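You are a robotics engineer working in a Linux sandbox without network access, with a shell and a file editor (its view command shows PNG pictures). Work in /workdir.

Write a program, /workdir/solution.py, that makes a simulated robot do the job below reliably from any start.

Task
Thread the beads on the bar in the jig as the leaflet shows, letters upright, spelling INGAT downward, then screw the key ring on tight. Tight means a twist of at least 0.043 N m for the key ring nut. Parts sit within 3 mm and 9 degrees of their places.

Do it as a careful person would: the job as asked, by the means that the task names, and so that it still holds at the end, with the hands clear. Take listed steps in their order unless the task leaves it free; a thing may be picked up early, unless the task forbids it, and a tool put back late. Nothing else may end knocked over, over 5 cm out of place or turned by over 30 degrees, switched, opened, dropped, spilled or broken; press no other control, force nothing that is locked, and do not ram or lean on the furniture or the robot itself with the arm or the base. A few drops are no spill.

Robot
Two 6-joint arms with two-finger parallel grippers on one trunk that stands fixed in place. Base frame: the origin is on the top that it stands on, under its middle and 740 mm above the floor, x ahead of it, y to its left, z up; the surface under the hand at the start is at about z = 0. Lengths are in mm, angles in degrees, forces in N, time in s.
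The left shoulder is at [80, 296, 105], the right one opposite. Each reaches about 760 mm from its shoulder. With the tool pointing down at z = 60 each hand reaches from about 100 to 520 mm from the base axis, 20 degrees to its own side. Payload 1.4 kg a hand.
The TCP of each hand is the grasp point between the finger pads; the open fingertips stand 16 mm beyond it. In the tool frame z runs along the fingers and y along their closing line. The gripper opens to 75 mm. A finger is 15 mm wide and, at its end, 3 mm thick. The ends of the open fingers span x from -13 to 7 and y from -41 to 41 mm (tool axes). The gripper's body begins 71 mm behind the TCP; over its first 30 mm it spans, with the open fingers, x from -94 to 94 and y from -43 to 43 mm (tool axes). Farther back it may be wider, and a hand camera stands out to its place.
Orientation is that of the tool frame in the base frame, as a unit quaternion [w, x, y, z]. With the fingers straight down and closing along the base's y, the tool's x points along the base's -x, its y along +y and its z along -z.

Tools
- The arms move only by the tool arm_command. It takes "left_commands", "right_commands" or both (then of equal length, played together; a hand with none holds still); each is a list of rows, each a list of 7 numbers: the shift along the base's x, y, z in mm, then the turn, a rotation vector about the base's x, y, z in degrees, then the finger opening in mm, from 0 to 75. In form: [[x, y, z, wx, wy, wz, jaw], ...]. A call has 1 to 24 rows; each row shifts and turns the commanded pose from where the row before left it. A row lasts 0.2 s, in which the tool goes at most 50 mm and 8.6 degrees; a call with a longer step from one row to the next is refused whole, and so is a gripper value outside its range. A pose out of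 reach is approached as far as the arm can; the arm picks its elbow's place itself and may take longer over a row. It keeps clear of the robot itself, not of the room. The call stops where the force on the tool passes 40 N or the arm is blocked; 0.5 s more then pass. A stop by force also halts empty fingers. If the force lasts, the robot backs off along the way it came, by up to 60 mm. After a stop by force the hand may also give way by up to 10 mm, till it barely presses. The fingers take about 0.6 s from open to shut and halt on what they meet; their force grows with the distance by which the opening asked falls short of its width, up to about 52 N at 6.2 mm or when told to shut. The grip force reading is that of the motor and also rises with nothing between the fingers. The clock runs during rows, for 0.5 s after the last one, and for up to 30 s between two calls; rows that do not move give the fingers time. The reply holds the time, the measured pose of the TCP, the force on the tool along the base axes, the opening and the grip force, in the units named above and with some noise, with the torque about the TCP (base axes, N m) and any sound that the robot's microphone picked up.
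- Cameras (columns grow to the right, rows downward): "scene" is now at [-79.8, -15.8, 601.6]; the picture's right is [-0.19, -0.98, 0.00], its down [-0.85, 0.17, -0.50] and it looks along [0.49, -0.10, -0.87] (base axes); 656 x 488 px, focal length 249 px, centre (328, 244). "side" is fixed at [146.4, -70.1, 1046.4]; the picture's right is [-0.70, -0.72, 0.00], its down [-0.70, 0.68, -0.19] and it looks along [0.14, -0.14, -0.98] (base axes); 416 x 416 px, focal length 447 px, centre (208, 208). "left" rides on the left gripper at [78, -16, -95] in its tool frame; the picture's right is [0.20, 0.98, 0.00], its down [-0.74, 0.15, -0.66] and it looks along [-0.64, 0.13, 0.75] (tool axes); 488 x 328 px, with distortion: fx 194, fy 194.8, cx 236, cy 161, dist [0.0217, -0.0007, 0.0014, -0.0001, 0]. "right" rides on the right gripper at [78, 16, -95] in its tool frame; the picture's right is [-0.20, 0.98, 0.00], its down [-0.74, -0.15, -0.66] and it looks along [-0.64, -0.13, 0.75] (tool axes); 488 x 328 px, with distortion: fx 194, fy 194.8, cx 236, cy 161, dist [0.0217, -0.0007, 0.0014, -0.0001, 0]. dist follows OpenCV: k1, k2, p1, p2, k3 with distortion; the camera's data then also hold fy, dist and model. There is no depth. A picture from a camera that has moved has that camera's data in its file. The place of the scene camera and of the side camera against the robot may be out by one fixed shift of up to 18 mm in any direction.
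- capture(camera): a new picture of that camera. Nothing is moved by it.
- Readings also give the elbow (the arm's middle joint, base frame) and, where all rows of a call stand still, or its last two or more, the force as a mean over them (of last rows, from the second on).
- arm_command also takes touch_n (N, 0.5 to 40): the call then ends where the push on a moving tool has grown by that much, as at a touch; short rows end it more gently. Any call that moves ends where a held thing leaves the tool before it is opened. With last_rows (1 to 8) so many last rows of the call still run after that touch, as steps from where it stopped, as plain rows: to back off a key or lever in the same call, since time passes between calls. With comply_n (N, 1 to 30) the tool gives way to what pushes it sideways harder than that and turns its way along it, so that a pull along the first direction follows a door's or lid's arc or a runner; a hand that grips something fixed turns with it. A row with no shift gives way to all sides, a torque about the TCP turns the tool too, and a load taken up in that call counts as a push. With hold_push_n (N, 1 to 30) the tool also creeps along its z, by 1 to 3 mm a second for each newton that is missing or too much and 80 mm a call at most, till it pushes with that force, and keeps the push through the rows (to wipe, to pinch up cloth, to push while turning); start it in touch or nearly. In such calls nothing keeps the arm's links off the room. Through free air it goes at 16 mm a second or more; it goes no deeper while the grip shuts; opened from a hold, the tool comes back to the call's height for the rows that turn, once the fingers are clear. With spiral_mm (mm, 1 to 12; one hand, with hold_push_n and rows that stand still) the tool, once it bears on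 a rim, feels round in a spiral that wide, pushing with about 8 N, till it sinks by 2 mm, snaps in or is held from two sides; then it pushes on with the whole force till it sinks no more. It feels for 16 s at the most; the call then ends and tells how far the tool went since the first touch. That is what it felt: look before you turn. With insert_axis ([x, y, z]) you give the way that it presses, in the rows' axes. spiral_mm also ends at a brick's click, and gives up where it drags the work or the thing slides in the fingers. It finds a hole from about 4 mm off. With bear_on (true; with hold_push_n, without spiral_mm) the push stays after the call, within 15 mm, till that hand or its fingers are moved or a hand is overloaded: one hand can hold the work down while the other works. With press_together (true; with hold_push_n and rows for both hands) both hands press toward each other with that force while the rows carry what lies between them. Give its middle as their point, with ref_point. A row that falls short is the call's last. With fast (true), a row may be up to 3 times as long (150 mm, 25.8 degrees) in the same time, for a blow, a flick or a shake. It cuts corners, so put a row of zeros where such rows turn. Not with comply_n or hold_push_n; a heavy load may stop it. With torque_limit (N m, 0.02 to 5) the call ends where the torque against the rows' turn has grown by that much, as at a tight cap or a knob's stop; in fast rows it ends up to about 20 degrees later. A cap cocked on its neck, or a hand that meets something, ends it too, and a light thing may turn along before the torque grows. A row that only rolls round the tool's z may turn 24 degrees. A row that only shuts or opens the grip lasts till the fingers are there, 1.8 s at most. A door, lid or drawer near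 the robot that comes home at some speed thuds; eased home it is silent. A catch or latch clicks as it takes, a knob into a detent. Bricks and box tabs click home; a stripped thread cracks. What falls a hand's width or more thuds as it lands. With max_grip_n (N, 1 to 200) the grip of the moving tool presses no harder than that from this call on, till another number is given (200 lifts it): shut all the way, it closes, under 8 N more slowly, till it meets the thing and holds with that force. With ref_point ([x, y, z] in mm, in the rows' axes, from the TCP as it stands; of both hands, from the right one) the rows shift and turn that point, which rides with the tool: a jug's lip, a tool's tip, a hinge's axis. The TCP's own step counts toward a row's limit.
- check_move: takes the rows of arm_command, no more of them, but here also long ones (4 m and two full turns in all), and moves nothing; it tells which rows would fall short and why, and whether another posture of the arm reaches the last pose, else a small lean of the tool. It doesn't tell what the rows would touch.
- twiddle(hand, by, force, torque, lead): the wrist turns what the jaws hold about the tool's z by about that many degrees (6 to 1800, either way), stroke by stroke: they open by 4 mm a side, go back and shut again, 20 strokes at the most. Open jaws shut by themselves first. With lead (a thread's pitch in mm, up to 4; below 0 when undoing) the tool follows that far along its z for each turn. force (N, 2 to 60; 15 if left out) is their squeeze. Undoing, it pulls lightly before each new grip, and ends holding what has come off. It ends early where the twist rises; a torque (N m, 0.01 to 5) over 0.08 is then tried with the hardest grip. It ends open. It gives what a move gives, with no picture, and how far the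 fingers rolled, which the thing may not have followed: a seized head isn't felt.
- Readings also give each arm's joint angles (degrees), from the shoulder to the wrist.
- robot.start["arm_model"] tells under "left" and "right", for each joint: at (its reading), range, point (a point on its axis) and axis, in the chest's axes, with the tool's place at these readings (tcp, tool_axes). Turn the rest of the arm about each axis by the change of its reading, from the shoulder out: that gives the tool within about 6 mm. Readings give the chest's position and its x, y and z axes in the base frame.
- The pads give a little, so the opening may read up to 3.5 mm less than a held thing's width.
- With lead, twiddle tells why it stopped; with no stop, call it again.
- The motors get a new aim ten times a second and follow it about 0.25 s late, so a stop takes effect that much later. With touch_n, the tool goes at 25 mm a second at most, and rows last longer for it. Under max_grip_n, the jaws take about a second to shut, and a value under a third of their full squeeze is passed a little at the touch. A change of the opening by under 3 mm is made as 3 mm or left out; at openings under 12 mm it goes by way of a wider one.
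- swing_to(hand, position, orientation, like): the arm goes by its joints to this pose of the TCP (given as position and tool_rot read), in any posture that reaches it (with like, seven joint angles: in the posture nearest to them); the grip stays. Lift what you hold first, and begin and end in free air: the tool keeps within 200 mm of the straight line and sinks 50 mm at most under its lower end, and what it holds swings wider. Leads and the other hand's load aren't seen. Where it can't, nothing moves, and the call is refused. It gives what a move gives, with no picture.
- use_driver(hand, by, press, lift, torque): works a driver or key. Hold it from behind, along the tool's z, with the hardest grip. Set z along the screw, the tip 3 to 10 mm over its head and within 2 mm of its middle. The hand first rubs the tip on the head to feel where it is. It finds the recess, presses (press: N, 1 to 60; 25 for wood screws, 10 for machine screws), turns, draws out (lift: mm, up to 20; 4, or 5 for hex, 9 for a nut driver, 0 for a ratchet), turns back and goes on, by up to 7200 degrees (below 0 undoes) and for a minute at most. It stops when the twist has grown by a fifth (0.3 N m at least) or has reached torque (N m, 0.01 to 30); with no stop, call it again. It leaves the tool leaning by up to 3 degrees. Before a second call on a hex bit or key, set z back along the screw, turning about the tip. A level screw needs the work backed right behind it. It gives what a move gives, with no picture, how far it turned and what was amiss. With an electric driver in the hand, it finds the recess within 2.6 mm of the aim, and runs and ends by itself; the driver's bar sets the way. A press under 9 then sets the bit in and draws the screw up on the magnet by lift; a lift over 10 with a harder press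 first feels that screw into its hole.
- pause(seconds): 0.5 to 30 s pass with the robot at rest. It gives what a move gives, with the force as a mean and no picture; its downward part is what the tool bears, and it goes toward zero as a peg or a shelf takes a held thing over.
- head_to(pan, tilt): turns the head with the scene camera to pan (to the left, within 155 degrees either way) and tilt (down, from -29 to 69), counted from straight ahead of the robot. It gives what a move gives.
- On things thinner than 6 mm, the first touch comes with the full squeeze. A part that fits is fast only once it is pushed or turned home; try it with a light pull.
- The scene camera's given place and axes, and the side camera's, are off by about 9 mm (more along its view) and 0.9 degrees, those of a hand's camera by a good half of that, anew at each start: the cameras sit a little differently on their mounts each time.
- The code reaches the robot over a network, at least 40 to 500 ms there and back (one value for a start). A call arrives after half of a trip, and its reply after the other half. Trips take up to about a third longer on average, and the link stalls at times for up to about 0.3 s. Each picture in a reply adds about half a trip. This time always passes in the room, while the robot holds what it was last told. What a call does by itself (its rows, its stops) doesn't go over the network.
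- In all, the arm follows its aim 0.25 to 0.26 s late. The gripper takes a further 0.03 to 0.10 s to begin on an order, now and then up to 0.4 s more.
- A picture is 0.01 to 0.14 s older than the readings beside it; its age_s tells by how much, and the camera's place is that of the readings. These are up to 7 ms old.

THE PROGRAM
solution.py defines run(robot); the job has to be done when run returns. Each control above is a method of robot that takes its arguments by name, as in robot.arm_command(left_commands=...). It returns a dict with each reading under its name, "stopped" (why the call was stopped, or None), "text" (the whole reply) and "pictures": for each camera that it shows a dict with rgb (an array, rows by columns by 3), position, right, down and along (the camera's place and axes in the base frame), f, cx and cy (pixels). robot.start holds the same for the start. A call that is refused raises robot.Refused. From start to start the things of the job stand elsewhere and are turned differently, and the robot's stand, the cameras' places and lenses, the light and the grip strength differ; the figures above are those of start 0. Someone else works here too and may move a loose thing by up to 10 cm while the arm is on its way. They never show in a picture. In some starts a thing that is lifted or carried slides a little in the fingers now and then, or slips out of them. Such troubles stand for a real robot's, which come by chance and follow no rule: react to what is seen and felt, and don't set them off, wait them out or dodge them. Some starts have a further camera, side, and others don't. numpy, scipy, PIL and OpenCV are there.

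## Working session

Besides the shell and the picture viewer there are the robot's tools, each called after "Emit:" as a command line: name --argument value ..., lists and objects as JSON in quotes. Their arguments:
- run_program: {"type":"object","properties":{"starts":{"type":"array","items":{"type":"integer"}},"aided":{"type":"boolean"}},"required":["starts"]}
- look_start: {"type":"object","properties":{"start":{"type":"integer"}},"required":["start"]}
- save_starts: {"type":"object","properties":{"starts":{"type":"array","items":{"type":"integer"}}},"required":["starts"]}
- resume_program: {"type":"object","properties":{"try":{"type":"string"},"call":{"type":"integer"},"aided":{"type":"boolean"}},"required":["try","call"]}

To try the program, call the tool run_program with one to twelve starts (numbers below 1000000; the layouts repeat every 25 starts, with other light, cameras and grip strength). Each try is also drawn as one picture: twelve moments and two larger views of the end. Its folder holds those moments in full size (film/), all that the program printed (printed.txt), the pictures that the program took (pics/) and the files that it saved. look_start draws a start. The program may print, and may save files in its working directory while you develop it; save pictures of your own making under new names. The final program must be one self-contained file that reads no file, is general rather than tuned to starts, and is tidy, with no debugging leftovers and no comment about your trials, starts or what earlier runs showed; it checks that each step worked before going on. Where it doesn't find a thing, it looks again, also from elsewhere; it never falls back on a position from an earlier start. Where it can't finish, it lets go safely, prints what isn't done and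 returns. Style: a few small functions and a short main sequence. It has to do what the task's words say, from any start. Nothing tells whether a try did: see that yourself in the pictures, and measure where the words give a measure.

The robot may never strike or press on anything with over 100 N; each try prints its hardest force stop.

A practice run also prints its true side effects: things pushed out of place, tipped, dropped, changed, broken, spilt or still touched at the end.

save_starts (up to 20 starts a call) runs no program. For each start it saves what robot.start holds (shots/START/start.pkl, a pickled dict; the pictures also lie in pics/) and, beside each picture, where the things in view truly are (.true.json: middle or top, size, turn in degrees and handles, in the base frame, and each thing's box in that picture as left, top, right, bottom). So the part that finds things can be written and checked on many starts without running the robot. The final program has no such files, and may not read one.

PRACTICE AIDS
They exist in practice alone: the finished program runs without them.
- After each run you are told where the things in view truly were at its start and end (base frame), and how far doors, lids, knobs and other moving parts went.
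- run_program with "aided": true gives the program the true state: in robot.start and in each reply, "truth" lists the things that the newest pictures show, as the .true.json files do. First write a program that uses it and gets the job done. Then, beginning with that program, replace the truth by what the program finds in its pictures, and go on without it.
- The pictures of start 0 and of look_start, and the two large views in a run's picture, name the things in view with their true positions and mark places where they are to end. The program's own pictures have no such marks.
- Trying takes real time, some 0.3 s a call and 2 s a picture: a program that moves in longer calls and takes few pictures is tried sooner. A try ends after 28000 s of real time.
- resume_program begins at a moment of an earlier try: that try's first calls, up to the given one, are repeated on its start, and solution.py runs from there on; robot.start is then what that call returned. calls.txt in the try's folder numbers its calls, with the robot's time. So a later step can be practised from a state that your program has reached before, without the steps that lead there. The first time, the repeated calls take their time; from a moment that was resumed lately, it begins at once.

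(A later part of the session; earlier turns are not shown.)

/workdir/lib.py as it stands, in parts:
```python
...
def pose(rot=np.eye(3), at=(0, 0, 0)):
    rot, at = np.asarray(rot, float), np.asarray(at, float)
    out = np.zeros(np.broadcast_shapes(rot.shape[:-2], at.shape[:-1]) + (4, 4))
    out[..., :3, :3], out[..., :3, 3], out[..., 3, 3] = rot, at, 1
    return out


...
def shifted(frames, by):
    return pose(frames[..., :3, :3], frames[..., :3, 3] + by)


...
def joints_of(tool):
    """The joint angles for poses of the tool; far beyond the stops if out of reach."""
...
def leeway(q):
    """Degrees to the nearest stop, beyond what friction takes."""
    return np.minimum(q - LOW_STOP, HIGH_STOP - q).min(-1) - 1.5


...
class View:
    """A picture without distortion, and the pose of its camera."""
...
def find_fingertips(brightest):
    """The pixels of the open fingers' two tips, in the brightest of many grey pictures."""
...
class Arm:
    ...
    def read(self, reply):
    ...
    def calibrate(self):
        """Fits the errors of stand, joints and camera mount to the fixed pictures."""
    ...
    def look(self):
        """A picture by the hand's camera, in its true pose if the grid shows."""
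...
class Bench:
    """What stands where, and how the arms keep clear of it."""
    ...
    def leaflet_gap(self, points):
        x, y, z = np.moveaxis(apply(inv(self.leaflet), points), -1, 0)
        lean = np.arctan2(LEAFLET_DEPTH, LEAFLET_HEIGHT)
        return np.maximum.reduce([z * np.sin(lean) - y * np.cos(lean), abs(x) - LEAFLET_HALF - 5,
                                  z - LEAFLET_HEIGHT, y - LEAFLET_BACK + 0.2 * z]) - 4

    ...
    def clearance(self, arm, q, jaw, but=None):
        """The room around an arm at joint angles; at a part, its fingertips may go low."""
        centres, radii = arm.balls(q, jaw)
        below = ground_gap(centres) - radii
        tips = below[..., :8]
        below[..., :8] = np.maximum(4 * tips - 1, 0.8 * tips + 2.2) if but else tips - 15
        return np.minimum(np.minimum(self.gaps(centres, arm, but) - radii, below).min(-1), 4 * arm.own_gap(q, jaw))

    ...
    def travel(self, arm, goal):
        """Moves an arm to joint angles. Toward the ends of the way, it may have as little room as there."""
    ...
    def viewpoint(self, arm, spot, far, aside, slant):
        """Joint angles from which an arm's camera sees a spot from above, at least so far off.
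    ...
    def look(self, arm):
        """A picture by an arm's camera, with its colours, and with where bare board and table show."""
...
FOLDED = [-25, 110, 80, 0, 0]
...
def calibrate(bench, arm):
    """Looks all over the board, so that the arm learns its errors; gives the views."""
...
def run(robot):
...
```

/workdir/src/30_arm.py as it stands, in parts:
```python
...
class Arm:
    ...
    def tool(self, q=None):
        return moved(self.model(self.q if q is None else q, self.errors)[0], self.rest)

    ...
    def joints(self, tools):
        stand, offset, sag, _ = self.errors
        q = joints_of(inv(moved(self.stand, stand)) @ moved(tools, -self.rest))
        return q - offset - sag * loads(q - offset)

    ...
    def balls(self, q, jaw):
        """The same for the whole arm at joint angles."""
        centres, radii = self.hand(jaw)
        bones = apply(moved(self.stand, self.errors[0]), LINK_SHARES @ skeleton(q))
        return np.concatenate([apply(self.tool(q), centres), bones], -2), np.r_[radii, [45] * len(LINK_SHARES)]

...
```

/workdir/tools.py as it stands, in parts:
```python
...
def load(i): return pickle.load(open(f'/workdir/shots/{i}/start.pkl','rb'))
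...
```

View /workdir/tmp/m.png

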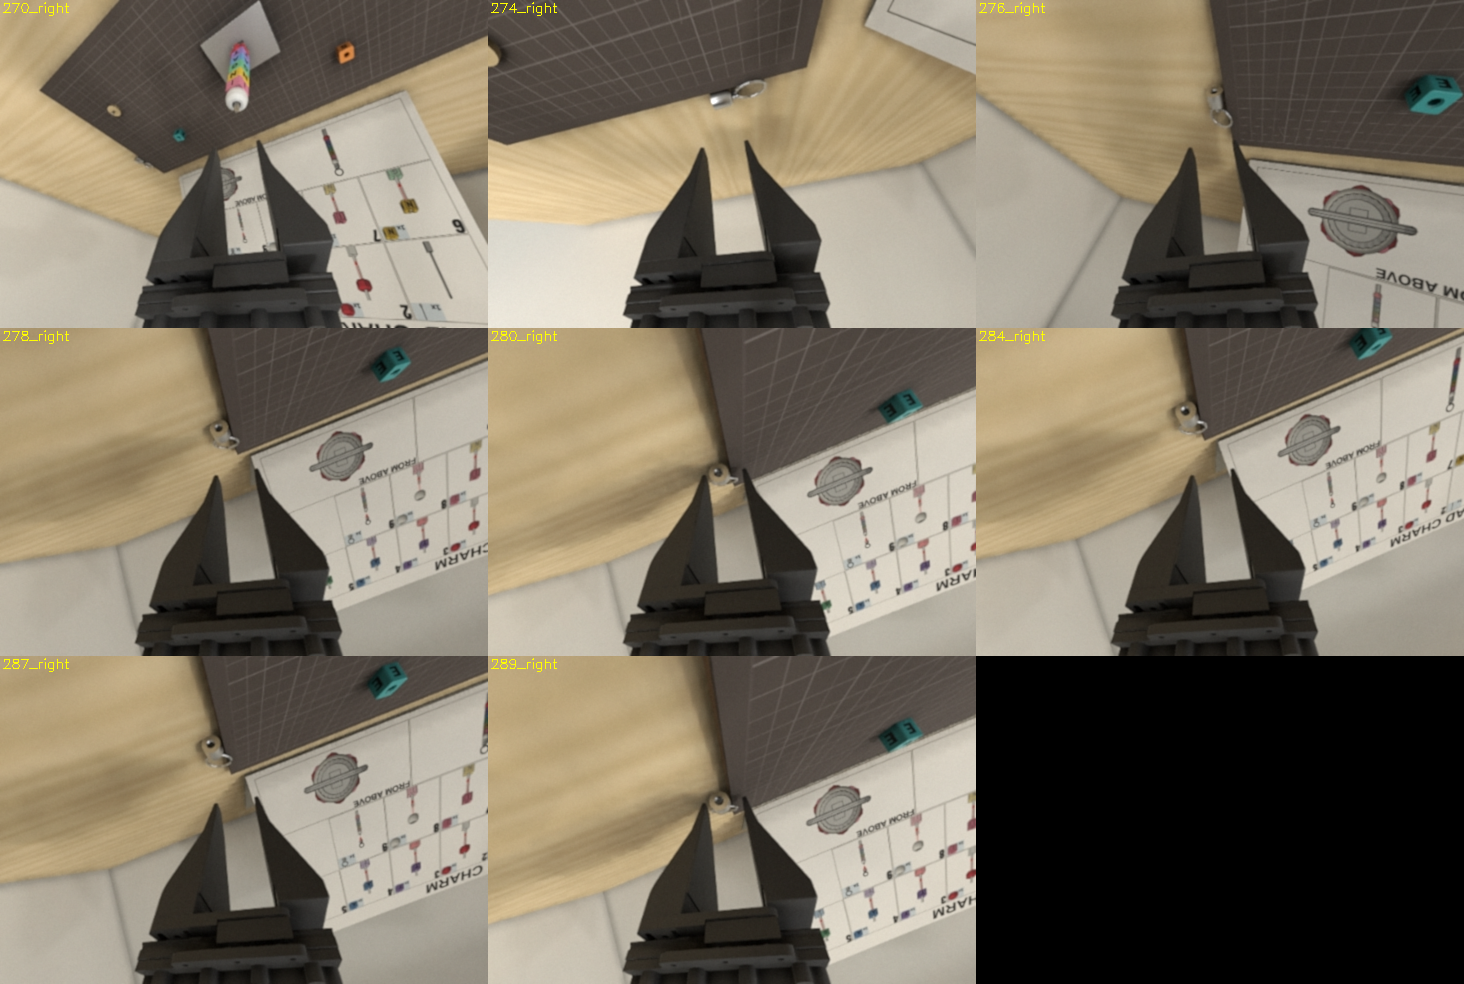

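```bash
cd /workdir && export OMP_NUM_THREADS=1 && cat mk.sh && cat rep.py an.py tools.py && sed -n 105,175p src/30_arm.py && ./mk.sh full && tail -30 solution.py
```

```text
#!/bin/bash
cd /workdir; cat src/*.py > lib.py
if [ -n "$1" ]; then cat lib.py dev/harness.py dev/$1.py > solution.py; fi
if [ -n "$2" ]; then python3 -c "
import base64,zlib,sys
print('BLOB=%r'%base64.b64encode(zlib.compress(open('$2','rb').read())))" >> solution.py; fi
from an import *
import glob
for d in sorted(glob.glob('runs/%s*'%sys.argv[1])):
    if not os.path.exists(d+'/log.pkl'): print(d,'no log');continue
    R=Run(d[5:]);n=len(R.log)-1;o=[]
    for k,z,m in zip(KEYS,(42,56,70,84,98,112,126,154),(60,90,90,90,90,90,1,1)):
        t=R.true(n,k);ok=t and norm(t['at']-[*BAR,z])<3
        o.append(f"{(t['yaw']+m/2)%m-m/2:.0f}"+(f"/t{t['tilt']}" if t['tilt']>3 else '') if ok else f"{k}:{t and t['at']}")
    st=[R.log[n[0]][2]['stopped'] or '' for n in R.calls if n[2]=='turn_hand' and 'torque_limit' in R.log[n[0]][1]]
    print(d[5:],n,'yaws',' '.join(o),'| strokes',''.join('T' if 'torque' in s else 'x' if s else '.' for s in st),'| takes',sum(n[2]=='take' for n in R.calls),'tips',''.join('01'[bool(n[6])] for n in R.calls if n[2]=='slip_over_tip'))
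    for c in R.calls:
        if c[7] and c[2] in('approach','take','thread','set_down','find','best_plan','is_on_bar','screw_on'): print('   ',c[3],c[0],c[2],c[7][9:-2])
        if c[2]=='is_on_bar' and c[6] is False: print('   ',c[0],'not on bar',R.true(c[0],c[4][2]['name'])['at'])
exec(open('/workdir/lib.py').read())
from tools import *
import os,time,sys
np.set_printoptions(precision=1,suppress=True,linewidth=200)
KEYS=['red','purple','blue','green','yellow','pink','white','key','orange','teal']
class Run(Replay):
    def __init__(s,run):
        super().__init__(run);s.name=run;s.T=[];T={}
        for i,(n,k,r) in enumerate(s.log):
            if r.get('truth'): T=dict(T,**{t['name']:dict(t,i=i) for t in r['truth']})
            s.T.append(T)
        s.calls=[n for n in s.notes if n[1]=='call'];s.looks={n[0]:n for n in s.notes if n[1]=='look'}
    def B(s,i):
        b=s.T[i]['bead board'];return inv(pose(spin(Z,b['yaw']),[*b['centre'][:2],0]))
    def true(s,i,name):
        t=[t for n,t in s.T[i].items() if n.split()[0]==name.split()[0]]
        if not t: return None
        t=t[0];return dict(at=apply(s.B(i),np.array(t['centre'])),yaw=(t['yaw']-s.T[i]['bead board']['yaw']),tilt=t['tilt'],age=i-t['i'])
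    def view(s,i):
        _,_,side,cam,tool,opening,fixed=s.looks[i][:7]
        v=View(s.pic(i));v.pose=inv(tool)@cam
        v.hide(RAIL)
        for sg in (1,-1): v.hide((FINGER+Y*opening/2)*[1,sg,1])
        v.pose,v.fixed,v.tool,v.opening,v.side=cam,fixed,tool,opening,side
        return v
    def err(s,i,name,P):
        t=s.true(i,name)
        if P is None or t is None: return 'none'
        c=apply(P,Z*12.3*(name=='key ring'));tilt=np.degrees(np.arccos(np.clip(P[2,2],-1,1)))
        m={'red':60,'key':180}.get(name.split()[0],90)
        yaw=(np.degrees(np.arctan2(P[1,0],P[0,0]))-t['yaw']+m/2)%m-m/2
        return f"e{c-t['at']} tilt {tilt:.0f}/{t['tilt']} dyaw {yaw:.0f}"+(f" age{t['age']}" if t['age'] else '')
    def show(s,lo=0,hi=1e9,only=None):
        for n in s.calls:
            i,_,f,i0,before,after,r,exc,cpu=n
            if not lo<=i<=hi or only and f not in only: continue
            part=[x for x in after if isinstance(x,dict) and 'name' in x];arm=[x for x in after if isinstance(x,dict) and 'side' in x]
            fx='' if i not in s.looks else ('F' if s.looks[i][6] else 'u')
            o=f'{i0}-{i}{fx} {f} '
            if f=='recognise': o+=f"{part[0]['name']} {r[0]:.1f} {r[1][:3,3]} "+s.err(i,part[0]['name'],r[1])
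            elif f=='best_plan': o+=f"ease {r[0]:.1f} threads {r[4]} jaw {r[2]}" if r else ''
            elif f in('carry','slip_over_tip','take') and arm[0]['load']:
                a=arm[0];t=s.true(i,a['load']);o+=f"{r} jaw {a['opening']} held {a['held'][:3,3]} "+s.err(i,a['load'],a['tool']@a['held'])+f" true {t['at']-[*BAR,0]}"
            elif part and f in('examine','locate','find','approach','inspect','is_on_bar'): o+=f"{part[0]['name']} {r} {part[0]['pose'][:3,3] if part[0]['pose'] is not None else ''} "+s.err(i,part[0]['name'],part[0]['pose'])
            elif f=='stroke': o+=f"{r} jaw {arm[0]['opening']}"
            print(o,exc or '')
    def crop(s,i,at=None,half=50,k=3):
        v=s.view(i);im=v.rgb.astype(np.uint8)
        if at is None: return im
        c=v.pixels(at).round().astype(int);im=np.pad(im,((200,200),(200,200),(0,0)));c=np.clip(c,-100,[580,420])+200
        return up(im[c[1]-half:c[1]+half,c[0]-half:c[0]+half],k)
SPEC=dict(zip(KEYS,CHARM+SPARES))
PARTS={k:Part(*s) for k,s in SPEC.items()}
def bench_of(R):
    if 'bench' not in R.__dict__: R.bench=Bench(R)
    return R.bench
def full_view(R,i):
    b=bench_of(R);b.threaded=sum(1 for n in R.calls if n[2]==('thread' if R.name<'026' else 'bring_on_bar' if R.name<'037' else 'mount') and not n[7] and n[0]<i)
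    v=R.view(i);a=[x for x in b.arms if x.side==v.side][0];a.balance=0
    if not v.fixed:
        js=[j for j in R.looks if j<i and R.looks[j][6] and R.looks[j][2]==v.side]
        if js: a.balance=full_view(R,js[-1]).balance
    a.look=lambda:v;v=b.look(a);v.balance=a.balance;return v
def zoom(v,img,at,half=32,k=4):
    c=np.clip(v.pixels(at).round().astype(int),-100,[580,420])+200
    if img.ndim==2: img=np.dstack([np.clip(127+127*img,0,255)]*3)
    im=np.pad(img.astype(np.uint8),((200,200),(200,200),(0,0)))
    return up(im[c[1]-half:c[1]+half,c[0]-half:c[0]+half],k)
if __name__=='__main__':
    a=sys.argv;Run(a[1]).show(int(a[2]) if a[2:] else 0,int(a[3]) if a[3:] else 1e9,a[4].split(',') if a[4:] else None)
import pickle, json, numpy as np, cv2, glob
def load(i): return pickle.load(open(f'/workdir/shots/{i}/start.pkl','rb'))
def truth(i):
    d={}
    for f in glob.glob(f'/workdir/shots/{i}/pics/*.true.json'):
        for t in json.load(open(f))['things']: d[t['name']]=t
    return d
def save(name,rgb): cv2.imwrite(f'/workdir/tmp/{name}.png',np.ascontiguousarray(rgb[...,::-1]))
def up(im,k): return cv2.resize(im,None,fx=k,fy=k,interpolation=cv2.INTER_CUBIC)
def rd(p): return cv2.imread(p)[...,::-1].copy()
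def montage(ims,cols,name,labels=None):
    h=max(i.shape[0] for i in ims); w=max(i.shape[1] for i in ims)
    rows=(len(ims)+cols-1)//cols
    out=np.zeros((rows*h,cols*w,3),np.uint8)
    for k,i in enumerate(ims):
        y,x=k//cols*h,k%cols*w
        out[y:y+i.shape[0],x:x+i.shape[1]]=i
        if labels: cv2.putText(out,str(labels[k]),(x+3,y+14),0,0.5,(255,255,0),1)
    save(name,out)
class Replay:
    """Feeds a logged run's replies back to a program."""
    class Refused(Exception): pass
    def __init__(s,run):
        s.dir=f'/workdir/runs/{run}'; s.log,s.notes=pickle.load(open(s.dir+'/log.pkl','rb')); s.start=s.log[0][2]; s.i=0
        fs=sorted((f for f in glob.glob(s.dir+'/pics/*.png') if not f.split('/')[-1].startswith('000')),key=lambda f:int(f.split('/')[-1].split('_')[0]))
        s.files=dict(zip([i for i,l in enumerate(s.log) if i and l[2].get('pictures')][::-1],fs[::-1]))
    def pic(s,i):
        r=s.log[i][2];(c,p),=r['pictures'].items()
        return dict(p,rgb=rd(s.files[i]))
    def __getattr__(s,n):
        def f(**k):
            s.i+=1;m,_,r=s.log[s.i];assert m==n,(m,n,s.i)
            if r.get('pictures'): r=dict(r,pictures={list(r['pictures'])[0]:s.pic(s.i)})
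            return r
        return f
            self.calibrate()
        tool, mount = self.model(self.q, self.errors)
        self.rest, view.fixed = change(tool, view.pose @ inv(mount)), True
        return view

    def play(self, aims, step=30.0, **options):
        """Commands the tool through joint angles, by so many mm a row; tells whether it got through."""
        rows, last = [], joints_of(self.command)
        for aim in np.clip(aims, LOW_STOP + 0.5, HIGH_STOP - 0.5):
            rough = np.diff(tool_of(np.linspace(last, aim, 9))[:, :3, 3], axis=0)
            count = max(norm(rough, axis=1).max() * 8 / step, abs(aim - last).sum() / 8.4)
            for frame in tool_of(np.linspace(last, aim, int(count) + 2)[1:]):
                row = np.round(change(self.command, frame) / ROW_UNITS) * ROW_UNITS
                self.command = moved(self.command, row)
                rows.append(row.tolist() + [self.jaw])
            last = aim
        for first in range(0, len(rows), 24):
            self.read(self.robot.arm_command(**{self.side + "_commands": rows[first:first + 24]}, **options))
            if self.stopped:
                return False
        return True

    def send(self, path, step=30.0, **options):
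        """Goes through joint angles. The aims lead by what friction takes, and relax at the end."""
        aims, here, ways = [], self.q, np.zeros(6)
        for q in path:
            ways, here = np.where(abs(q - here) > 0.02, np.sign(q - here), ways), q
            aims.append(q + ways * (friction(q) + np.where(ways > 0, *self.extra)))
        if not self.play(aims + [aims[-1]] * 3 + [here], step, **options):
            return False
        short = np.clip(ways * (here - self.q), -0.5, 0.5)
        self.extra = np.clip(self.extra + 0.7 * short * [ways > 0, ways < 0], -0.5, 0.7)
        return True

    def settle(self, target, allowed, frame=np.eye(4), tries=12):
        """Brings a frame that rides on the tool to a pose; gives the miss as a multiple of the allowed.

        Every joint that moves lands a little at random, so each try moves as few as will do.
        """
        for _ in range(tries):
            here = self.tool() @ frame
            miss = change(here, target) / allowed
            if norm(miss) < 1:
                break
            effect = change(here, self.tool(self.q + np.eye(6)) @ frame) / allowed
            choices = lattice(*[[0, 1]] * 6)[1:]
            effects = choices[..., None] * effect
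            steps = np.linalg.solve(effects @ effects.swapaxes(1, 2) + 0.02 * np.eye(6),
                                    (effects @ miss)[..., None])[..., 0]
            scatter = 0.09 * norm(effect, axis=1)
            cost = norm(steps @ effect - miss, axis=1) ** 2 + choices @ scatter ** 2
            if not self.send([self.q + steps[cost.argmin()]], step=12):
                break
        return norm(change(self.tool() @ frame, target) / allowed)

    def glide(self, target, speed=8.0, **options):
        """Takes the tool in a straight line to a pose, by so many mm a row."""
        here = self.tool()
        way = change(here, target)
        count = int(max(norm(way[:3]) / speed, norm(way[3:]) / 6)) + 1
        path = self.joints(moved(here, np.outer(np.arange(1, count + 1) / count, way)))
        if leeway(path).min() < -12:
            raise Trouble("out of the %s arm's reach" % self.side)
        return self.send(path, **options)

    def grip(self, jaw, force=15.0):
        """Sets the fingers' opening; gives the one that they reach."""
        self.jaw = float(jaw)
        self.read(self.robot.arm_command(**{self.side + "_commands": [[0.0] * 6 + [self.jaw]] * 2},
                                         max_grip_n=force))
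        return self.opening
    st=pickle.loads(zlib.decompress(base64.b64decode(blob)))
    def make(c,d): o=c.__new__(c);o.__dict__.update(d);return o
    robot.truth.update(st.pop('truth'))
    b=make(Bench,st);b.robot=robot;b.parts=[make(Part,p) for p in b.parts];b.arms=[make(Arm,a) for a in b.arms]
    for a in b.arms: a.robot=robot;a.eye=make(View,a.eye);a.brightest=a.brightest.astype(np.float32)
    return b

import functools
EV=[]
def plain(x):
    if isinstance(x,Part): return dict(name=x.name,pose=x.pose)
    if isinstance(x,Arm): return dict(side=x.side,tool=x.tool(),held=x.held,q=x.q,opening=x.opening,load=x.load and x.load.name)
    if isinstance(x,Plan): return tuple(x)
    if isinstance(x,(np.ndarray,float,int,bool,str,np.floating,np.bool_)): return x
    if isinstance(x,tuple): return tuple(map(plain,x))
def traced(name):
    f=globals()[name]
    @functools.wraps(f)
    def g(*a,**k):
        R=ROBOT[0];i=len(R.log)-1;before=[plain(x) for x in a];t=time.process_time()
        try:
            r=f(*a,**k);R.note('call',name,i,before,[plain(x) for x in a],plain(r),None,time.process_time()-t);return r
        except Exception as e:
            R.note('call',name,i,before,[plain(x) for x in a],None,repr(e),time.process_time()-t);raise
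    globals()[name]=g
for n in 'get_ready locate examine recognise inspect find approach take carry set_down slip_over_tip thread seat match_on_bar square_up plan_squaring free_hand best_plan mount regrip turn_hand screw_on'.split(): traced(n)
ROBOT=[None]
def main(robot):
    ROBOT[0]=robot;job(robot)
    print('calls',len(robot.log),'cpu',round(time.process_time()),'MB',__import__('resource').getrusage(0).ru_maxrss//1024)
```

Emit:
run_program --starts '[315,309,316]' --aided true

```text
start 315: the program ran to its end; ended at 1122 s after 424 calls; force stops 0; side effects: none; picture: runs/054_start315/film.png
truly, at the start (base frame, mm): red flower bead middle [428.0, -334.0, 15.0], turned -104.0 degrees; purple letter bead middle [342.0, -62.0, 15.0], turned -162.0 degrees; blue letter bead middle [528.0, -247.0, 15.0], turned -127.0 degrees; green letter bead middle [138.0, 21.0, 15.0], turned 44.0 degrees; yellow letter bead middle [339.0, -257.0, 15.0], turned -157.0 degrees; pink letter bead middle [383.0, -106.0, 15.0], turned 160.0 degrees; white round bead middle [254.0, 40.0, 15.0], turned 26.0 degrees; key ring nut middle [585.0, -310.0, 7.0], turned 138.0 degrees; teal letter bead middle [477.0, -237.0, 15.0], turned -55.0 degrees; charm bar middle [318.0, -170.0, 76.0], turned -45.0 degrees; bead board middle [332.0, -156.0, 15.0], turned -45.0 degrees; orange letter bead middle [301.0, -53.0, 15.0], turned -48.0 degrees; bead charm leaflet middle [542.0, -23.0, 133.0], turned -46.0 degrees
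truly, at the end (base frame, mm): red flower bead middle [318.0, -169.0, 42.0], turned -110.0 degrees; purple letter bead middle [318.0, -170.0, 56.0], turned -139.0 degrees; blue letter bead middle [318.0, -170.0, 70.0], turned -141.0 degrees; green letter bead middle [318.0, -170.0, 84.0], turned -52.0 degrees; yellow letter bead middle [319.0, -170.0, 98.0], turned -139.0 degrees; pink letter bead middle [318.0, -170.0, 112.0], turned 131.0 degrees; white round bead middle [318.0, -170.0, 126.0], turned 14.0 degrees; key ring nut middle [318.0, -170.0, 154.0], turned -166.0 degrees; charm bar middle [318.0, -170.0, 76.0], turned -48.0 degrees; bead board middle [332.0, -156.0, 15.0], turned -45.0 degrees; teal letter bead middle [477.0, -237.0, 15.0], turned -55.0 degrees; orange letter bead middle [301.0, -53.0, 15.0], turned -48.0 degrees
The beads are on the bar and the key ring is tight.
calls 425 cpu 108 MB 272

start 309: the program ran to its end; ended at 1073 s after 445 calls; force stops 0; side effects: none; picture: runs/054_start309/film.png
truly, at the start (base frame, mm): red flower bead middle [418.0, -329.0, 15.0], turned -136.0 degrees; purple letter bead middle [259.0, -88.0, 15.0], turned -99.0 degrees; blue letter bead middle [383.0, -397.0, 7.0], turned -149.0 degrees; green letter bead middle [447.0, -109.0, 15.0], turned 63.0 degrees; yellow letter bead middle [215.0, -62.0, 15.0], turned -151.0 degrees; pink letter bead middle [338.0, -153.0, 15.0], turned 118.0 degrees; white round bead middle [232.0, -191.0, 15.0], turned -103.0 degrees; key ring nut middle [504.0, -457.0, 9.0], turned -110.0 degrees; charm bar middle [354.0, -205.0, 76.0], turned -45.0 degrees; teal letter bead middle [513.0, -272.0, 15.0], turned -55.0 degrees; bead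 board middle [368.0, -191.0, 15.0], turned -45.0 degrees; orange letter bead middle [336.0, -88.0, 15.0], turned -48.0 degrees; bead charm leaflet middle [591.0, -29.0, 133.0], turned -43.0 degrees
truly, at the end (base frame, mm): red flower bead middle [354.0, -205.0, 42.0], turned -165.0 degrees; purple letter bead middle [354.0, -204.0, 56.0], turned -135.0 degrees; blue letter bead middle [353.0, -205.0, 70.0], turned -135.0 degrees; green letter bead middle [353.0, -205.0, 84.0], turned 42.0 degrees; yellow letter bead middle [353.0, -205.0, 98.0], turned -135.0 degrees; pink letter bead middle [353.0, -205.0, 112.0], turned 132.0 degrees; white round bead middle [353.0, -205.0, 126.0], turned -104.0 degrees; key ring nut middle [354.0, -205.0, 154.0], turned -176.0 degrees; charm bar middle [354.0, -205.0, 76.0], turned -48.0 degrees; bead board middle [368.0, -191.0, 15.0], turned -45.0 degrees; orange letter bead middle [336.0, -88.0, 15.0], turned -48.0 degrees; teal letter bead middle [513.0, -272.0, 15.0], turned -55.0 degrees
The beads are on the bar and the key ring is tight.
calls 446 cpu 99 MB 273

start 316: the program ran to its end; ended at 1144 s after 483 calls; force stops 0; side effects: none; picture: runs/054_start316/film.png
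truly, at the start (base frame, mm): red flower bead middle [141.0, -33.0, 15.0], turned 126.0 degrees; purple letter bead middle [436.0, 220.0, 15.0], turned -7.0 degrees; blue letter bead middle [373.0, 13.0, 15.0], turned -62.0 degrees; green letter bead middle [349.0, 134.0, 15.0], turned -33.0 degrees; yellow letter bead middle [396.0, 225.0, 15.0], turned 24.0 degrees; pink letter bead middle [251.0, 81.0, 15.0], turned 151.0 degrees; white round bead middle [495.0, 43.0, 7.0], turned 109.0 degrees; key ring nut middle [60.0, -100.0, 15.0], turned 15.0 degrees; orange letter bead middle [407.0, 88.0, 15.0], turned -138.0 degrees; teal letter bead middle [223.0, -88.0, 15.0], turned -145.0 degrees; charm bar middle [290.0, 71.0, 76.0], turned -135.0 degrees; bead board middle [304.0, 57.0, 15.0], turned -135.0 degrees; bead charm leaflet middle [551.0, -89.0, 133.0], turned -129.0 degrees
truly, at the end (base frame, mm): red flower bead middle [290.0, 72.0, 42.0], turned 163.0 degrees; purple letter bead middle [290.0, 71.0, 56.0], turned -46.0 degrees; blue letter bead middle [290.0, 71.0, 70.0], turned 44.0 degrees; green letter bead middle [290.0, 71.0, 84.0], turned -48.0 degrees; yellow letter bead middle [289.0, 71.0, 98.0], turned 42.0 degrees; pink letter bead middle [289.0, 71.0, 112.0], turned 132.0 degrees; white round bead middle [289.0, 71.0, 126.0], turned 105.0 degrees; key ring nut middle [290.0, 71.0, 154.0], turned -45.0 degrees; charm bar middle [290.0, 71.0, 76.0], turned -138.0 degrees; teal letter bead middle [223.0, -88.0, 15.0], turned -145.0 degrees; bead board middle [304.0, 57.0, 15.0], turned -135.0 degrees; orange letter bead middle [407.0, 88.0, 15.0], turned -138.0 degrees
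The beads are on the bar and the key ring is tight.
calls 484 cpu 142 MB 290
```

```bash
cd /workdir && export OMP_NUM_THREADS=1 && cp lib.py solution.py && cat runs/053_start315/pics/289_right.json | head -c 900; echo; cat src/20_view.py | sed -n 1,56p; sed -n 118,240p src/20_view.py; cat src/10_kin.py
```

```text
{"position": [489.2, -416.6, 46.8], "right": [-0.6249, 0.6981, 0.3495], "down": [0.3717, -0.1276, 0.9195], "along": [0.6865, 0.7046, -0.1797], "f": 194.0, "cx": 236.0, "cy": 161.0, "fy": 194.8, "dist": [0.0217, -0.0007, 0.0014, -0.0001, 0], "model": "radial", "age_s": 0.045}
# ---------------------------------------------------------------- pictures

class View:
    """A picture without distortion, and the pose of its camera."""

    def __init__(self, picture):
        self.lens = np.array([[picture["f"], 0, picture["cx"]],
                              [0, picture.get("fy", picture["f"]), picture["cy"]], [0, 0, 1.0]])
        rgb = picture["rgb"].astype(np.float32)
        if picture.get("dist") is not None:
            maps = cv2.initUndistortRectifyMap(self.lens, np.array(picture["dist"], float), None,
                                               self.lens, rgb.shape[1::-1], cv2.CV_32F)
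            rgb = cv2.remap(rgb, *maps, cv2.INTER_CUBIC, borderMode=cv2.BORDER_REPLICATE)
        self.rgb = np.clip(rgb, 0, 255)
        self.grey = np.log(self.rgb.mean(2) + 8)
        self.hidden = np.zeros(self.grey.shape, bool)
        axes = np.array([picture["right"], picture["down"], picture["along"]]).T
        self.pose = pose(Rotation.from_matrix(axes).as_matrix(), picture["position"])

    def pixels(self, points):
        seen = (np.asarray(points, float) - self.pose[:3, 3]) @ self.pose[:3, :3] @ self.lens.T
        return np.where(seen[..., 2:] > 5, seen[..., :2] / np.maximum(seen[..., 2:], 5), -9e3)

    def rays(self, pixels):
        """Directions in the camera's own axes."""
        pixels = np.asarray(pixels, float)
        return np.concatenate([pixels, np.ones_like(pixels[..., :1])], -1) @ inv(self.lens).T

    def on_level(self, pixels, height):
        way = self.rays(pixels) @ self.pose[:3, :3].T
        return self.pose[:3, 3] + way * (height - self.pose[2, 3]) / np.minimum(way[..., 2:], -1e-3)

    def hide(self, corners):
        self.hidden = self.hidden | self.covered(corners)

    def covered(self, corners):
        """The pixels that a convex body covers, as far as it lies before the camera."""
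        local = apply(inv(self.pose), corners)
        front, back = local[local[:, 2] > 10], local[local[:, 2] <= 10]
        share = (front[:, None, 2:] - 10) / (front[:, None, 2:] - back[:, 2:])
        local = np.vstack([front, (front[:, None] + share * (back - front[:, None])).reshape(-1, 3)])
        mask = np.zeros(self.grey.shape, np.uint8)
        if len(local):
            hull = cv2.convexHull(np.round(self.pixels(apply(self.pose, local)) * 8).astype(np.int32))
            cv2.fillConvexPoly(mask, hull, 1, shift=3)
        return mask > 0

    def sample(self, image, points):
        """The values of an image at points in space; NaN outside of the picture."""
        where = self.pixels(points).astype(np.float32)
        flat = np.resize(where.reshape(-1, 2), (-(-where.size // 2000), 1000, 2))
        values = cv2.remap(image, flat, None, cv2.INTER_LINEAR, borderValue=(np.nan,) * 4)
        return values.reshape(-1, *image.shape[2:])[:where.size // 2].reshape(
            where.shape[:-1] + image.shape[2:])


    return pose(turn(Z * yaw), (x, y, 0))


def grid_points(view):
    """Points on thin bright lines: their pixels, the lines' normals, strength and ground."""
    smooth = cv2.GaussianBlur(view.grey, (0, 0), 1.1)
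    gx, gy, xx, yy, xy = (cv2.Sobel(smooth, -1, a, b, scale=(a + b) / 8)
                          for a, b in ((1, 0), (0, 1), (2, 0), (0, 2), (1, 1)))
    spread = np.hypot((xx - yy) / 2, xy)
    strength = spread - (xx + yy) / 2
    angle = np.arctan2(-2 * xy, yy - xx) / 2
    normal = np.dstack([np.cos(angle), np.sin(angle)])
    offset = (gx * normal[..., 0] + gy * normal[..., 1]) / np.maximum(strength, 1e-6)
    ground = cv2.medianBlur(view.grey, 5)
    flat = cv2.morphologyEx(ground, cv2.MORPH_GRADIENT, np.ones((7, 7), np.uint8)) < 0.35
    good = flat & (abs(offset) < 0.55) & (strength > 0.005) & (spread > 0.3 * strength)
    good[:3] = good[view.hidden] = good[:, :3] = good[:, -3:] = False
    pixels = np.argwhere(good)[:, ::-1] + offset[good, None] * normal[good]
    return pixels, normal[good], strength[good], ground[good]


class GridFit:
    """Fits a view's pose to the board's 10 mm grid, from one patch outward."""
    ORIGIN = np.array([0.0, 5.0, BOARD_TOP])

    def __init__(self, view):
        pixels, normal, strength, ground = grid_points(view)
        self.start = shifted(view.pose, -self.ORIGIN)
        rays, places = view.rays(pixels), view.on_level(pixels, BOARD_TOP)
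        across = np.c_[normal, -(normal * rays[:, :2]).sum(1)] @ view.pose[:3, :3].T
        slant = np.arctan2(abs(across[:, 1]), abs(across[:, 0])) - np.pi / 4
        depth = (places - view.pose[:3, 3]) @ view.pose[:3, 2]
        good = ((abs(places[:, :2]) < BOARD_HALF + 12).all(1) & (abs(slant) > 0.35)
                & (depth ** 2 < 3 * view.lens[0, 0] * self.start[2, 3]))
        if good.sum() < 200:
            raise Trouble("no grid in view")
        good &= ground < np.percentile(ground[good], 30) + 0.5
        good &= strength >= np.sort(strength[good])[-3000:][0]
        self.rays, self.places = rays[good], (places[good] - self.ORIGIN)[:, :2]
        self.axis = (slant[good] > 0).astype(int)
        self.weight = np.minimum(strength[good] / np.percentile(strength[good], 75), 1) ** 2

    def step(self, camera, weight, scale, lines=None):
        way, index = self.rays @ camera[:3, :3].T, (np.arange(len(self.axis)), self.axis)
        reach = -way * camera[2, 3] / way[:, 2:]
        place = (reach + camera[:3, 3])[index]
        self.miss = (place + 5) % 10 - 5 if lines is None else place - lines
        slope = np.eye(3)[self.axis]
        slope[:, 2] = -way[index] / way[:, 2]
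        jac = np.c_[slope, np.radians(np.cross(reach, slope))]
        weighted = jac.T * weight / (1 + (self.miss / scale) ** 2) ** 2
        self.firmness = weighted @ jac + np.diag([0.001] * 3 + [0.03] * 3)
        return moved(camera, -np.linalg.solve(self.firmness, weighted @ self.miss))

    def grow(self, seed):
        far = norm(self.places - seed, axis=1)
        lines, weight = np.zeros(len(far)), self.weight * (far < 30)
        for axis in (0, 1):
            some = (self.axis == axis) & (far < 30)
            waves = lattice(*[np.linspace(-0.024, 0.024, 17)] * 2) + np.eye(2)[axis] / 10
            phases = waves @ (self.places[some] - seed).T
            sums = np.exp(2j * np.pi * phases) @ self.weight[some]
            count = phases[abs(sums).argmax()] - np.angle(sums[abs(sums).argmax()]) / 2 / np.pi
            lines[some] = 10 * (np.round(count) + np.round(seed[axis] / 10))
            weight[some] *= abs(count - np.round(count)) < 0.2
        camera = self.start
        for scale in (100, 100, 2):
            camera = self.step(camera, weight, scale, lines)
        for radius, scale in itertools.product((35, 45, 60, 80, 110, 150, 220, 600, 600), (1.5, 0.8)):
            camera = self.step(camera, self.weight * (far < radius), scale)
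        hits = np.bincount(self.axis, self.weight * np.cos(self.miss * np.pi / 5), 2)
        return camera, (hits / (np.bincount(self.axis, self.weight, 2) + 10)).min()

    def solve(self, doubt):
        """The camera's pose, but for whole cells of the grid. The less expected, the better it has to fit."""
        seeds = self.places[::max(1, len(self.places) // 60)]
        near = norm(self.places - seeds[:, None], axis=2) < 30
        rich = np.minimum(near @ (self.weight * self.axis), near @ (self.weight * (1 - self.axis)))
        for _ in range(4):
            seed = seeds[rich.argmax()]
            rich[norm(seeds - seed, axis=1) < 30] = -1
            camera, score = self.grow(seed)
            if score > 0.7 + min(0.2 * norm(change(self.start, camera)[3:]) / doubt, 0.17):
                cells = np.round((camera - self.start)[:2, 3] / 10)
                return shifted(camera, self.ORIGIN - [*cells * 10, 0])
        raise Trouble("the grid does not fit")


def fix_on_grid(view, doubt):
    """Sets the view's true pose, which lies about doubt mm from the present one.

    Gives the matrix that weighs an error of this pose, as a shift and a turn.
    """
    fit = GridFit(view)
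    guess, view.pose = view.pose, fit.solve(doubt)
    shifts = 10 * lattice(*[span(-1, 1, 1 / (1 + doubt // 4))] * 2, [0]) * (1 + doubt // 4)
    score = board_match(view, pose(at=-shifts))
    score -= (norm(shifts + (view.pose - guess)[:3, 3] * [1, 1, 0], axis=1) / doubt) ** 2 / 2
    view.pose = shifted(view.pose, shifts[score.argmax()])
    miss = change(guess, view.pose)
    if score.max() - np.sort(score)[-2] < 3 or max(abs(miss[2]), 2 * norm(miss[3:])) > 4 * doubt:
        view.pose = guess
        raise Trouble("the grid leaves the camera's place in doubt")
    return np.linalg.cholesky(inv(inv(fit.firmness) + np.diag([0.4] * 3 + [0.13] * 3) ** 2)).T


def find_fingertips(brightest):
    """The pixels of the open fingers' two tips, in the brightest of many grey pictures."""
    smooth = cv2.resize(brightest, None, fx=4, fy=4, interpolation=cv2.INTER_CUBIC)
    tips = []
    for left, right in ((150, 236), (236, 330)):
        patch = np.exp(smooth[400:800, 4 * left:4 * right])
        dark, bright = np.percentile(patch[-80:], 10), np.percentile(patch[:200], 20)
        labels = cv2.connectedComponents((patch < (dark + bright) / 2).astype(np.uint8))[1]
        rows, columns = np.nonzero(labels == np.bincount(labels[-1])[1:].argmax() + 1)
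        end = rows < rows.min() + 8
        tips.append((np.array([columns[end].mean() + 4 * left, rows[end].mean() + 400]) - 1.5) / 4)
    return np.array(tips)


# ---------------------------------------------------------------- kinematics

UPPER_ARM, FOREARM, CROOK, WRIST_DROP = 264.0, 252.24, 13.76, 74.0
SHOULDER, WRIST = np.array([20.0, 0, 105]), np.array([-44.0, 0, -166.25])
DOWN = np.diag([-1.0, 1, -1])
LOW_STOP = np.array([-125.0, -45, 2, -88, -88, -118])
HIGH_STOP = np.array([125.0, 118, 175, 88, 88, 118])


def skeleton(q):
    """Shoulder, elbow, forearm's end and wrist in the frame of the arm's foot."""
    lean = np.radians(np.cumsum(q[..., 1:4], -1) - [0, CROOK, 0])
    links = np.stack([np.sin(lean), 0 * lean, np.cos(lean)], -1) * [[UPPER_ARM], [FOREARM], [WRIST_DROP]]
    points = SHOULDER + np.cumsum(np.concatenate([0 * links[..., :1, :], links], -2), -2)
    return points @ spin(Z, -q[..., 0])


def tool_of(q):
    """The tool's pose in the frame of the arm's foot."""
    rot = (spin(Z, q[..., 0]) @ spin(Y, q[..., 1:4].sum(-1) - 180) @ spin(X, -q[..., 4])
           @ spin(Z, -q[..., 5]) @ DOWN)
    return pose(rot, skeleton(q)[..., 3, :] - rot @ WRIST)


def joints_of(tool):
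    """The joint angles for poses of the tool; far beyond the stops if out of reach."""
    wrist = apply(tool, WRIST)
    pan = np.arctan2(wrist[..., 1], wrist[..., 0])
    rot = spin(Z, -np.degrees(pan)) @ tool[..., :3, :3] @ DOWN
    pitch = np.arctan2(rot[..., 0, 2], rot[..., 2, 2])
    out = norm(wrist[..., :2], axis=-1) - SHOULDER[0] + WRIST_DROP * np.sin(pitch)
    up = wrist[..., 2] - SHOULDER[2] + WRIST_DROP * np.cos(pitch)
    cosine = (out ** 2 + up ** 2 - UPPER_ARM ** 2 - FOREARM ** 2) / (2 * UPPER_ARM * FOREARM)
    bend = np.arccos(np.clip(cosine, -1, 1))
    lift = np.arctan2(out, up) - np.arctan2(FOREARM * np.sin(bend), UPPER_ARM + FOREARM * np.cos(bend))
    q = np.degrees(np.stack([pan, lift, bend, pitch - lift - bend + np.pi,
                             np.arcsin(np.clip(rot[..., 1, 2], -1, 1)),
                             np.arctan2(-rot[..., 1, 0], rot[..., 1, 1])], -1))
    return q + [0, 0, CROOK, -CROOK, 0, 0] - 999.0 * (cosine[..., None] > 0.98)


def leeway(q):
    """Degrees to the nearest stop, beyond what friction takes."""
    return np.minimum(q - LOW_STOP, HIGH_STOP - q).min(-1) - 1.5


def loads(q):
    """How much the arm's weight bears on each joint, roughly from -1 to 1."""
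    lean = np.radians(np.cumsum(q[..., 1:4], -1))
    sine, sideways, none = np.sin(lean), np.radians(q[..., 4]), 0 * q[..., 0]
    hand = sine[..., 2] * (1 + np.cos(sideways)) / 2
    return np.stack([none, (sine[..., 0] + sine[..., 1]) / 2, sine[..., 1] + 0.3 * hand - 1, hand,
                     -np.sin(sideways) * np.cos(lean[..., 2]), none], -1)


def friction(q):
    """By how many degrees each joint trails its aim."""
    return np.array([0.52, 0.2 + 1.7 * abs(loads(q)[1]), 0.95, 0.85, 0.95, 0.78])
```

```bash
cd /workdir && export OMP_NUM_THREADS=1 && cat > u15.py <<'E'
# replays the looks of an unaided run: u15.py RUN
exec(open('/workdir/lib.py').read())
import glob,json,pickle,sys
np.set_printoptions(precision=1,suppress=True,linewidth=200)
def pic(f):
    c=json.load(open(f[:-3]+'json'));c['rgb']=cv2.imread(f)[...,::-1];return c
class Fake:
    def capture(s,camera): return dict(pictures={camera:s.pic})
def rebuild(run,upto=1e9,verbose=True):
    d=sorted(glob.glob(f'runs/*{run}'))[-1];n=int(run.split('start')[-1])
    r=Fake();r.start=pickle.load(open('shots/%d/start.pkl'%n,'rb'));b=Bench(r);views={}
    for f in sorted(glob.glob(d+'/pics/*t.png'),key=lambda f:int(f.split('/')[-1].split('_')[0])):
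        i=int(f.split('/')[-1].split('_')[0])
        if i==0 or i>upto: continue
        a=[x for x in b.arms if x.side in f][0];r.pic=pic(f)
        a.q=joints_of(inv(a.foot)@View(r.pic).pose@inv(a.mount));a.count=getattr(a,'count',0)+1
        a.opening=75 if a.count<=10 else 27
        v=views[i]=b.look(a)
        if a.count==9: a.tips=find_fingertips(a.brightest);a.calibrate()
        if verbose: print(i,a.side,v.fixed,'q',a.q,'rest',a.rest,'stand',a.errors[0])
    return b,views
if __name__=='__main__':
    b,views=rebuild(sys.argv[1])
E
ls shots | tr '\n' ' '
```

```text
0 1 10 12 13 14 15 16 17 19 2 20 21 22 23 24 25 26 3 36 4 5 6 7 8 9 
```

Emit:
save_starts --starts '[315]'

```text
shots/315: start.pkl, pics/000_scene.true.json, pics/000_right.true.json, pics/000_left.true.json, pics/000_side.true.json
```

```bash
cd /workdir && export OMP_NUM_THREADS=1 && python3 u15.py 053_start315 | tail -32
```

```text
220 right True q [31.5 21.7 97.9 49.8 11.4 48.9] rest [-0.2 -0.3 -0.1 -0.1 -0.   0.1] stand [-1.4  0.8 17.5  0.5 -0.4 -0.2]
224 right True q [31.6 23.5 97.9 49.8 12.  51. ] rest [ 0.3 -0.4  0.  -0.1  0.  -0. ] stand [-1.4  0.8 17.5  0.5 -0.4 -0.2]
228 right True q [ 26.5   0.5  92.   73.2  -5.5 -21.4] rest [-0.4  0.2  0.3  0.  -0.1 -0.1] stand [-1.4  0.9 17.5  0.5 -0.4 -0.2]
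230 right True q [ 26.5   0.5  93.7  71.9  -5.5 -21.5] rest [-0.5  0.1  0.1  0.  -0.1 -0. ] stand [-1.4  0.9 17.5  0.5 -0.4 -0.2]
240 right True q [ 17.    7.1  85.4  78.3 -14.2  -9.4] rest [-0.4 -0.   0.2 -0.   0.   0. ] stand [-1.4  0.9 17.5  0.5 -0.4 -0.2]
242 right True q [52.3 32.1 77.6 65.2 -2.  40.4] rest [ 0.6  0.1  0.2 -0.1 -0.1  0.1] stand [-1.4  0.9 17.4  0.5 -0.4 -0.2]
245 right True q [ 65.8  43.6  58.   80.3  -2.8 -46. ] rest [ 0.5  0.4  0.1 -0.   0.1 -0.1] stand [-1.4  1.  17.4  0.5 -0.4 -0.2]
248 right True q [59.6 27.2 82.7 61.1  5.  32.1] rest [-0.  -0.3  0.1  0.   0.   0.1] stand [-1.4  1.  17.4  0.5 -0.4 -0.2]
250 right True q [59.7 28.1 88.4 54.2  5.  32.4] rest [ 0.3 -0.4  0.1 -0.  -0.   0.1] stand [-1.4  1.  17.4  0.5 -0.4 -0.2]
253 right True q [59.7 28.1 90.6 51.5  5.6 32.4] rest [ 0.7 -0.4  0.1 -0.  -0.  -0. ] stand [-1.4  1.  17.5  0.5 -0.4 -0.2]
258 right True q [27.1  4.2 87.8 77.  -1.2 -6.4] rest [ 0.2 -0.3  0.2  0.1 -0.  -0.1] stand [-1.4  1.  17.4  0.5 -0.4 -0.2]
260 right True q [27.1  3.8 89.7 75.3 -1.3 -6.8] rest [ 0.1 -0.2 -0.1  0.1 -0.1 -0.1] stand [-1.4  1.  17.4  0.5 -0.4 -0.2]
270 right True q [28.4 10.9 81.2 78.9  4.3  1.7] rest [ 0.3 -0.4  0.   0.1 -0.1 -0.2] stand [-1.4  1.  17.4  0.5 -0.4 -0.2]
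274 right True q [-1.3 44.9 59.1 53.4 16.6 40.5] rest [-0.2  0.2 -0.1  0.  -0.2  0. ] stand [-1.4  1.  17.4  0.5 -0.4 -0.2]
276 right True q [  4.3  40.8  64.7  50.9   4.8 -46. ] rest [ 0.1  0.3 -0.1  0.2  0.  -0. ] stand [-1.3  1.  17.4  0.5 -0.4 -0.2]
278 right True q [-12.6  56.   40.8  72.  -40.6 -54.7] rest [ 0.8 -1.2  0.4  0.1  0.1 -0.1] stand [-1.3  1.  17.3  0.5 -0.4 -0.2]
280 right True q [-12.5  54.9  51.   63.3 -40.9 -54.4] rest [ 0.6 -0.8 -0.1  0.   0.2 -0. ] stand [-1.3  1.  17.1  0.5 -0.4 -0.2]
284 right True q [-13.2  59.1  35.5  74.3 -46.6 -56.7] rest [ 0.4 -0.8  0.6  0.   0.1  0. ] stand [-1.3  0.9 17.1  0.5 -0.4 -0.2]
287 right True q [-12.4  55.8  39.6  72.7 -41.4 -55.1] rest [-0.7  0.8  0.7  0.1  0.2  0.1] stand [-1.3  0.9 17.1  0.5 -0.4 -0.2]
289 right True q [-12.6  56.1  49.   64.8 -41.2 -55.3] rest [-0.4  0.  -0.1  0.   0.2  0.1] stand [-1.3  1.  17.   0.5 -0.4 -0.2]
298 left True q [-52.5  35.1  49.   79.1  15.4  -2.4] rest [ 0.  0.  0.  0.  0. -0.] stand [20.6 15.9  8.7  1.  -0.1  0.1]
300 left True q [-67.   34.4  59.8  67.8   6.9 -25.7] rest [-0.1  0.   0.   0.  -0.  -0. ] stand [19.8 18.8 10.9  0.9 -0.3 -0.4]
302 left True q [-68.4  18.2  84.7  71.3  22.3  31.8] rest [-0.  -0.1 -0.   0.   0.  -0. ] stand [15.8 13.8 12.4  0.9 -0.3 -0.1]
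304 left True q [-55.1  15.1  88.   77.7  12.7  36.5] rest [ 0.3 -0.   0.2  0.  -0.1  0. ] stand [15.7 17.8  8.8  1.1 -0.2 -0.5]
307 left True q [-58.1  26.6  71.3  71.2   3.3  90. ] rest [-0.  -0.3  0.5 -0.1  0.   0. ] stand [15.9 17.7  9.3  1.2 -0.3 -0.6]
309 left True q [-56.5  38.7  54.8  58.4  -0.6  52.7] rest [ 0.4 -0.3  0.5  0.  -0.   0.1] stand [17.5 18.8  8.5  1.1 -0.4 -0.7]
311 left True q [-46.6  36.9  39.5  65.5  12.6  -1.6] rest [0.4 0.  0.6 0.  0.2 0. ] stand [17.  19.4 10.7  1.1 -0.3 -0.8]
313 left True q [-53.3  56.9  41.8  26.7  22.7   0.4] rest [-0.3 -0.3  0.2  0.1 -0.1  0.1] stand [16.3 19.2 11.2  1.  -0.1 -0.8]
316 left True q [-52.7  47.9  37.6  70.5  25.6  56.1] rest [-1.2 -0.7 -0.7  0.1 -0.  -0.1] stand [12.3 21.  14.2  1.2  0.2 -0.9]
317 left True q [-52.7  47.9  37.5  70.5  25.6  56.1] rest [-0.8 -0.4 -0.4  0.   0.  -0.1] stand [11.8 21.6 13.8  1.2  0.3 -0.9]
320 left True q [-53.1  59.3  31.2  38.9  -0.7  13.5] rest [-2.5  0.6 -1.1 -0.  -0.1  0.1] stand [10.5 21.1 14.7  1.1  0.3 -0.8]
322 left True q [-50.   57.2  40.6  27.8   6.3 -13. ] rest [-0.6 -0.  -0.3 -0.1 -0.1  0.1] stand [ 9.9 20.6 15.5  1.1  0.3 -0.8]
```

```bash
cd /workdir && export OMP_NUM_THREADS=1 && cat > u16.py <<'E'
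from u15 import *
import time
b,views=rebuild('053_start315',289,False)
r=b.arms[0];l=b.arms[1];l.q=np.r_[50,FOLDED].astype(float);b.threaded=7
print(r.side,r.q)
for rise in (0,32,45,57,70,82):
    q=r.joints(shifted(r.tool(),rise*Z));print(rise,q,leeway(q),b.clearance(r,q,30),[ (b.leaflet_gap(c)-rr).min() for c,rr in [r.balls(q,30)]])
r.q=r.joints(shifted(r.tool(),57*Z));r.jaw=r.opening=30
r.send=lambda path,**k:True
for spot in ([288,70,0],[240,50,0],[120,50,0],[0,-60,0]):
    t=time.process_time()
    try: q=b.viewpoint(r,np.array(spot,float),250,None,0);print(spot,q);b.travel(r,q);print('ok')
    except Trouble as e: print(spot,e)
    print(time.process_time()-t)
E
python3 u16.py; sed -n 175,215p src/30_arm.py
```

```text
right [-12.6  56.1  49.   64.8 -41.2 -55.3]
0 [-12.6  56.1  49.   64.8 -41.2 -55.3] 21.725741621704685 -11.077397793661925 [np.float64(78.2663444508034)]
32 [-12.6  56.8  40.3  72.7 -41.2 -55.3] 13.820880376172141 19.821170233632145 [np.float64(92.79383683925032)]
45 [-12.6  57.9  35.3  76.6 -41.2 -55.3] 9.854630541287378 31.04379412292331 [np.float64(98.69572395327084)]
57 [-12.6  59.8  28.7  81.2 -41.2 -55.3] 5.256700825106435 42.03784492225698 [np.float64(104.14370155085446)]
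70 [-1011.6  -932.7  -985.1  -909.6 -1040.  -1054.3] -988.6141063742762 -330.64902537730353 [np.float64(109.03283122914848)]
82 [-1011.5  -933.9  -985.1  -908.4 -1040.  -1054.3] -988.6122433265496 -331.47941154582395 [np.float64(102.01772290663293)]
[288, 70, 0] [  3.4  27.3  73.3  56.2   2.9 -55.2]
ok
0.08462370200000002
[240, 50, 0] [  6.5  39.4  48.8  82.5   3.5 -56.2]
ok
0.06761511599999981
[120, 50, 0] [  4.   28.3  69.7  76.1 -15.  -12. ]
ok
0.06677987600000002
[0, -60, 0] [ 35.   -7.4 111.   71.7   3.8 -51.7]
ok
0.11403056400000011
        return self.opening

    def holds(self):
        return self.jaw == 0 and self.opening > 8

    def base(self):
        """The pose of the robot's base frame."""
        return moved(self.stand, self.errors[0]) @ inv(self.foot)

    def hand(self, jaw):
        """Centres and radii of balls that cover the hand; the first eight cover the fingers' ends."""
        fingers = ((FINGER_BALLS + [0, jaw / 2, 0, 0])[:, None] * MIRROR).reshape(-1, 4)
        balls = np.vstack([fingers, HAND_BALLS * MIRROR[int(self.side == "left")]])
        return balls[:, :3], balls[:, 3]

    def balls(self, q, jaw):
        """The same for the whole arm at joint angles."""
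        centres, radii = self.hand(jaw)
        bones = apply(moved(self.stand, self.errors[0]), LINK_SHARES @ skeleton(q))
        return np.concatenate([apply(self.tool(q), centres), bones], -2), np.r_[radii, [45] * len(LINK_SHARES)]

    def own_gap(self, q, jaw):
        """The room between the hand and the arm's own foot and upper arm."""
        centres, radii = self.hand(jaw)
        shoulder, elbow = np.moveaxis(skeleton(q)[..., :2, None, :], -3, 0)
        centres, way = apply(tool_of(q), centres), (elbow - shoulder) / UPPER_ARM
        along = np.clip(((centres - shoulder) * way).sum(-1, keepdims=True), 0, UPPER_ARM)
        gaps = np.minimum(norm(centres - shoulder - along * way, axis=-1) - 48, box_gap(centres, 0, ARM_FOOT))
        return (gaps - radii).min(-1)
```

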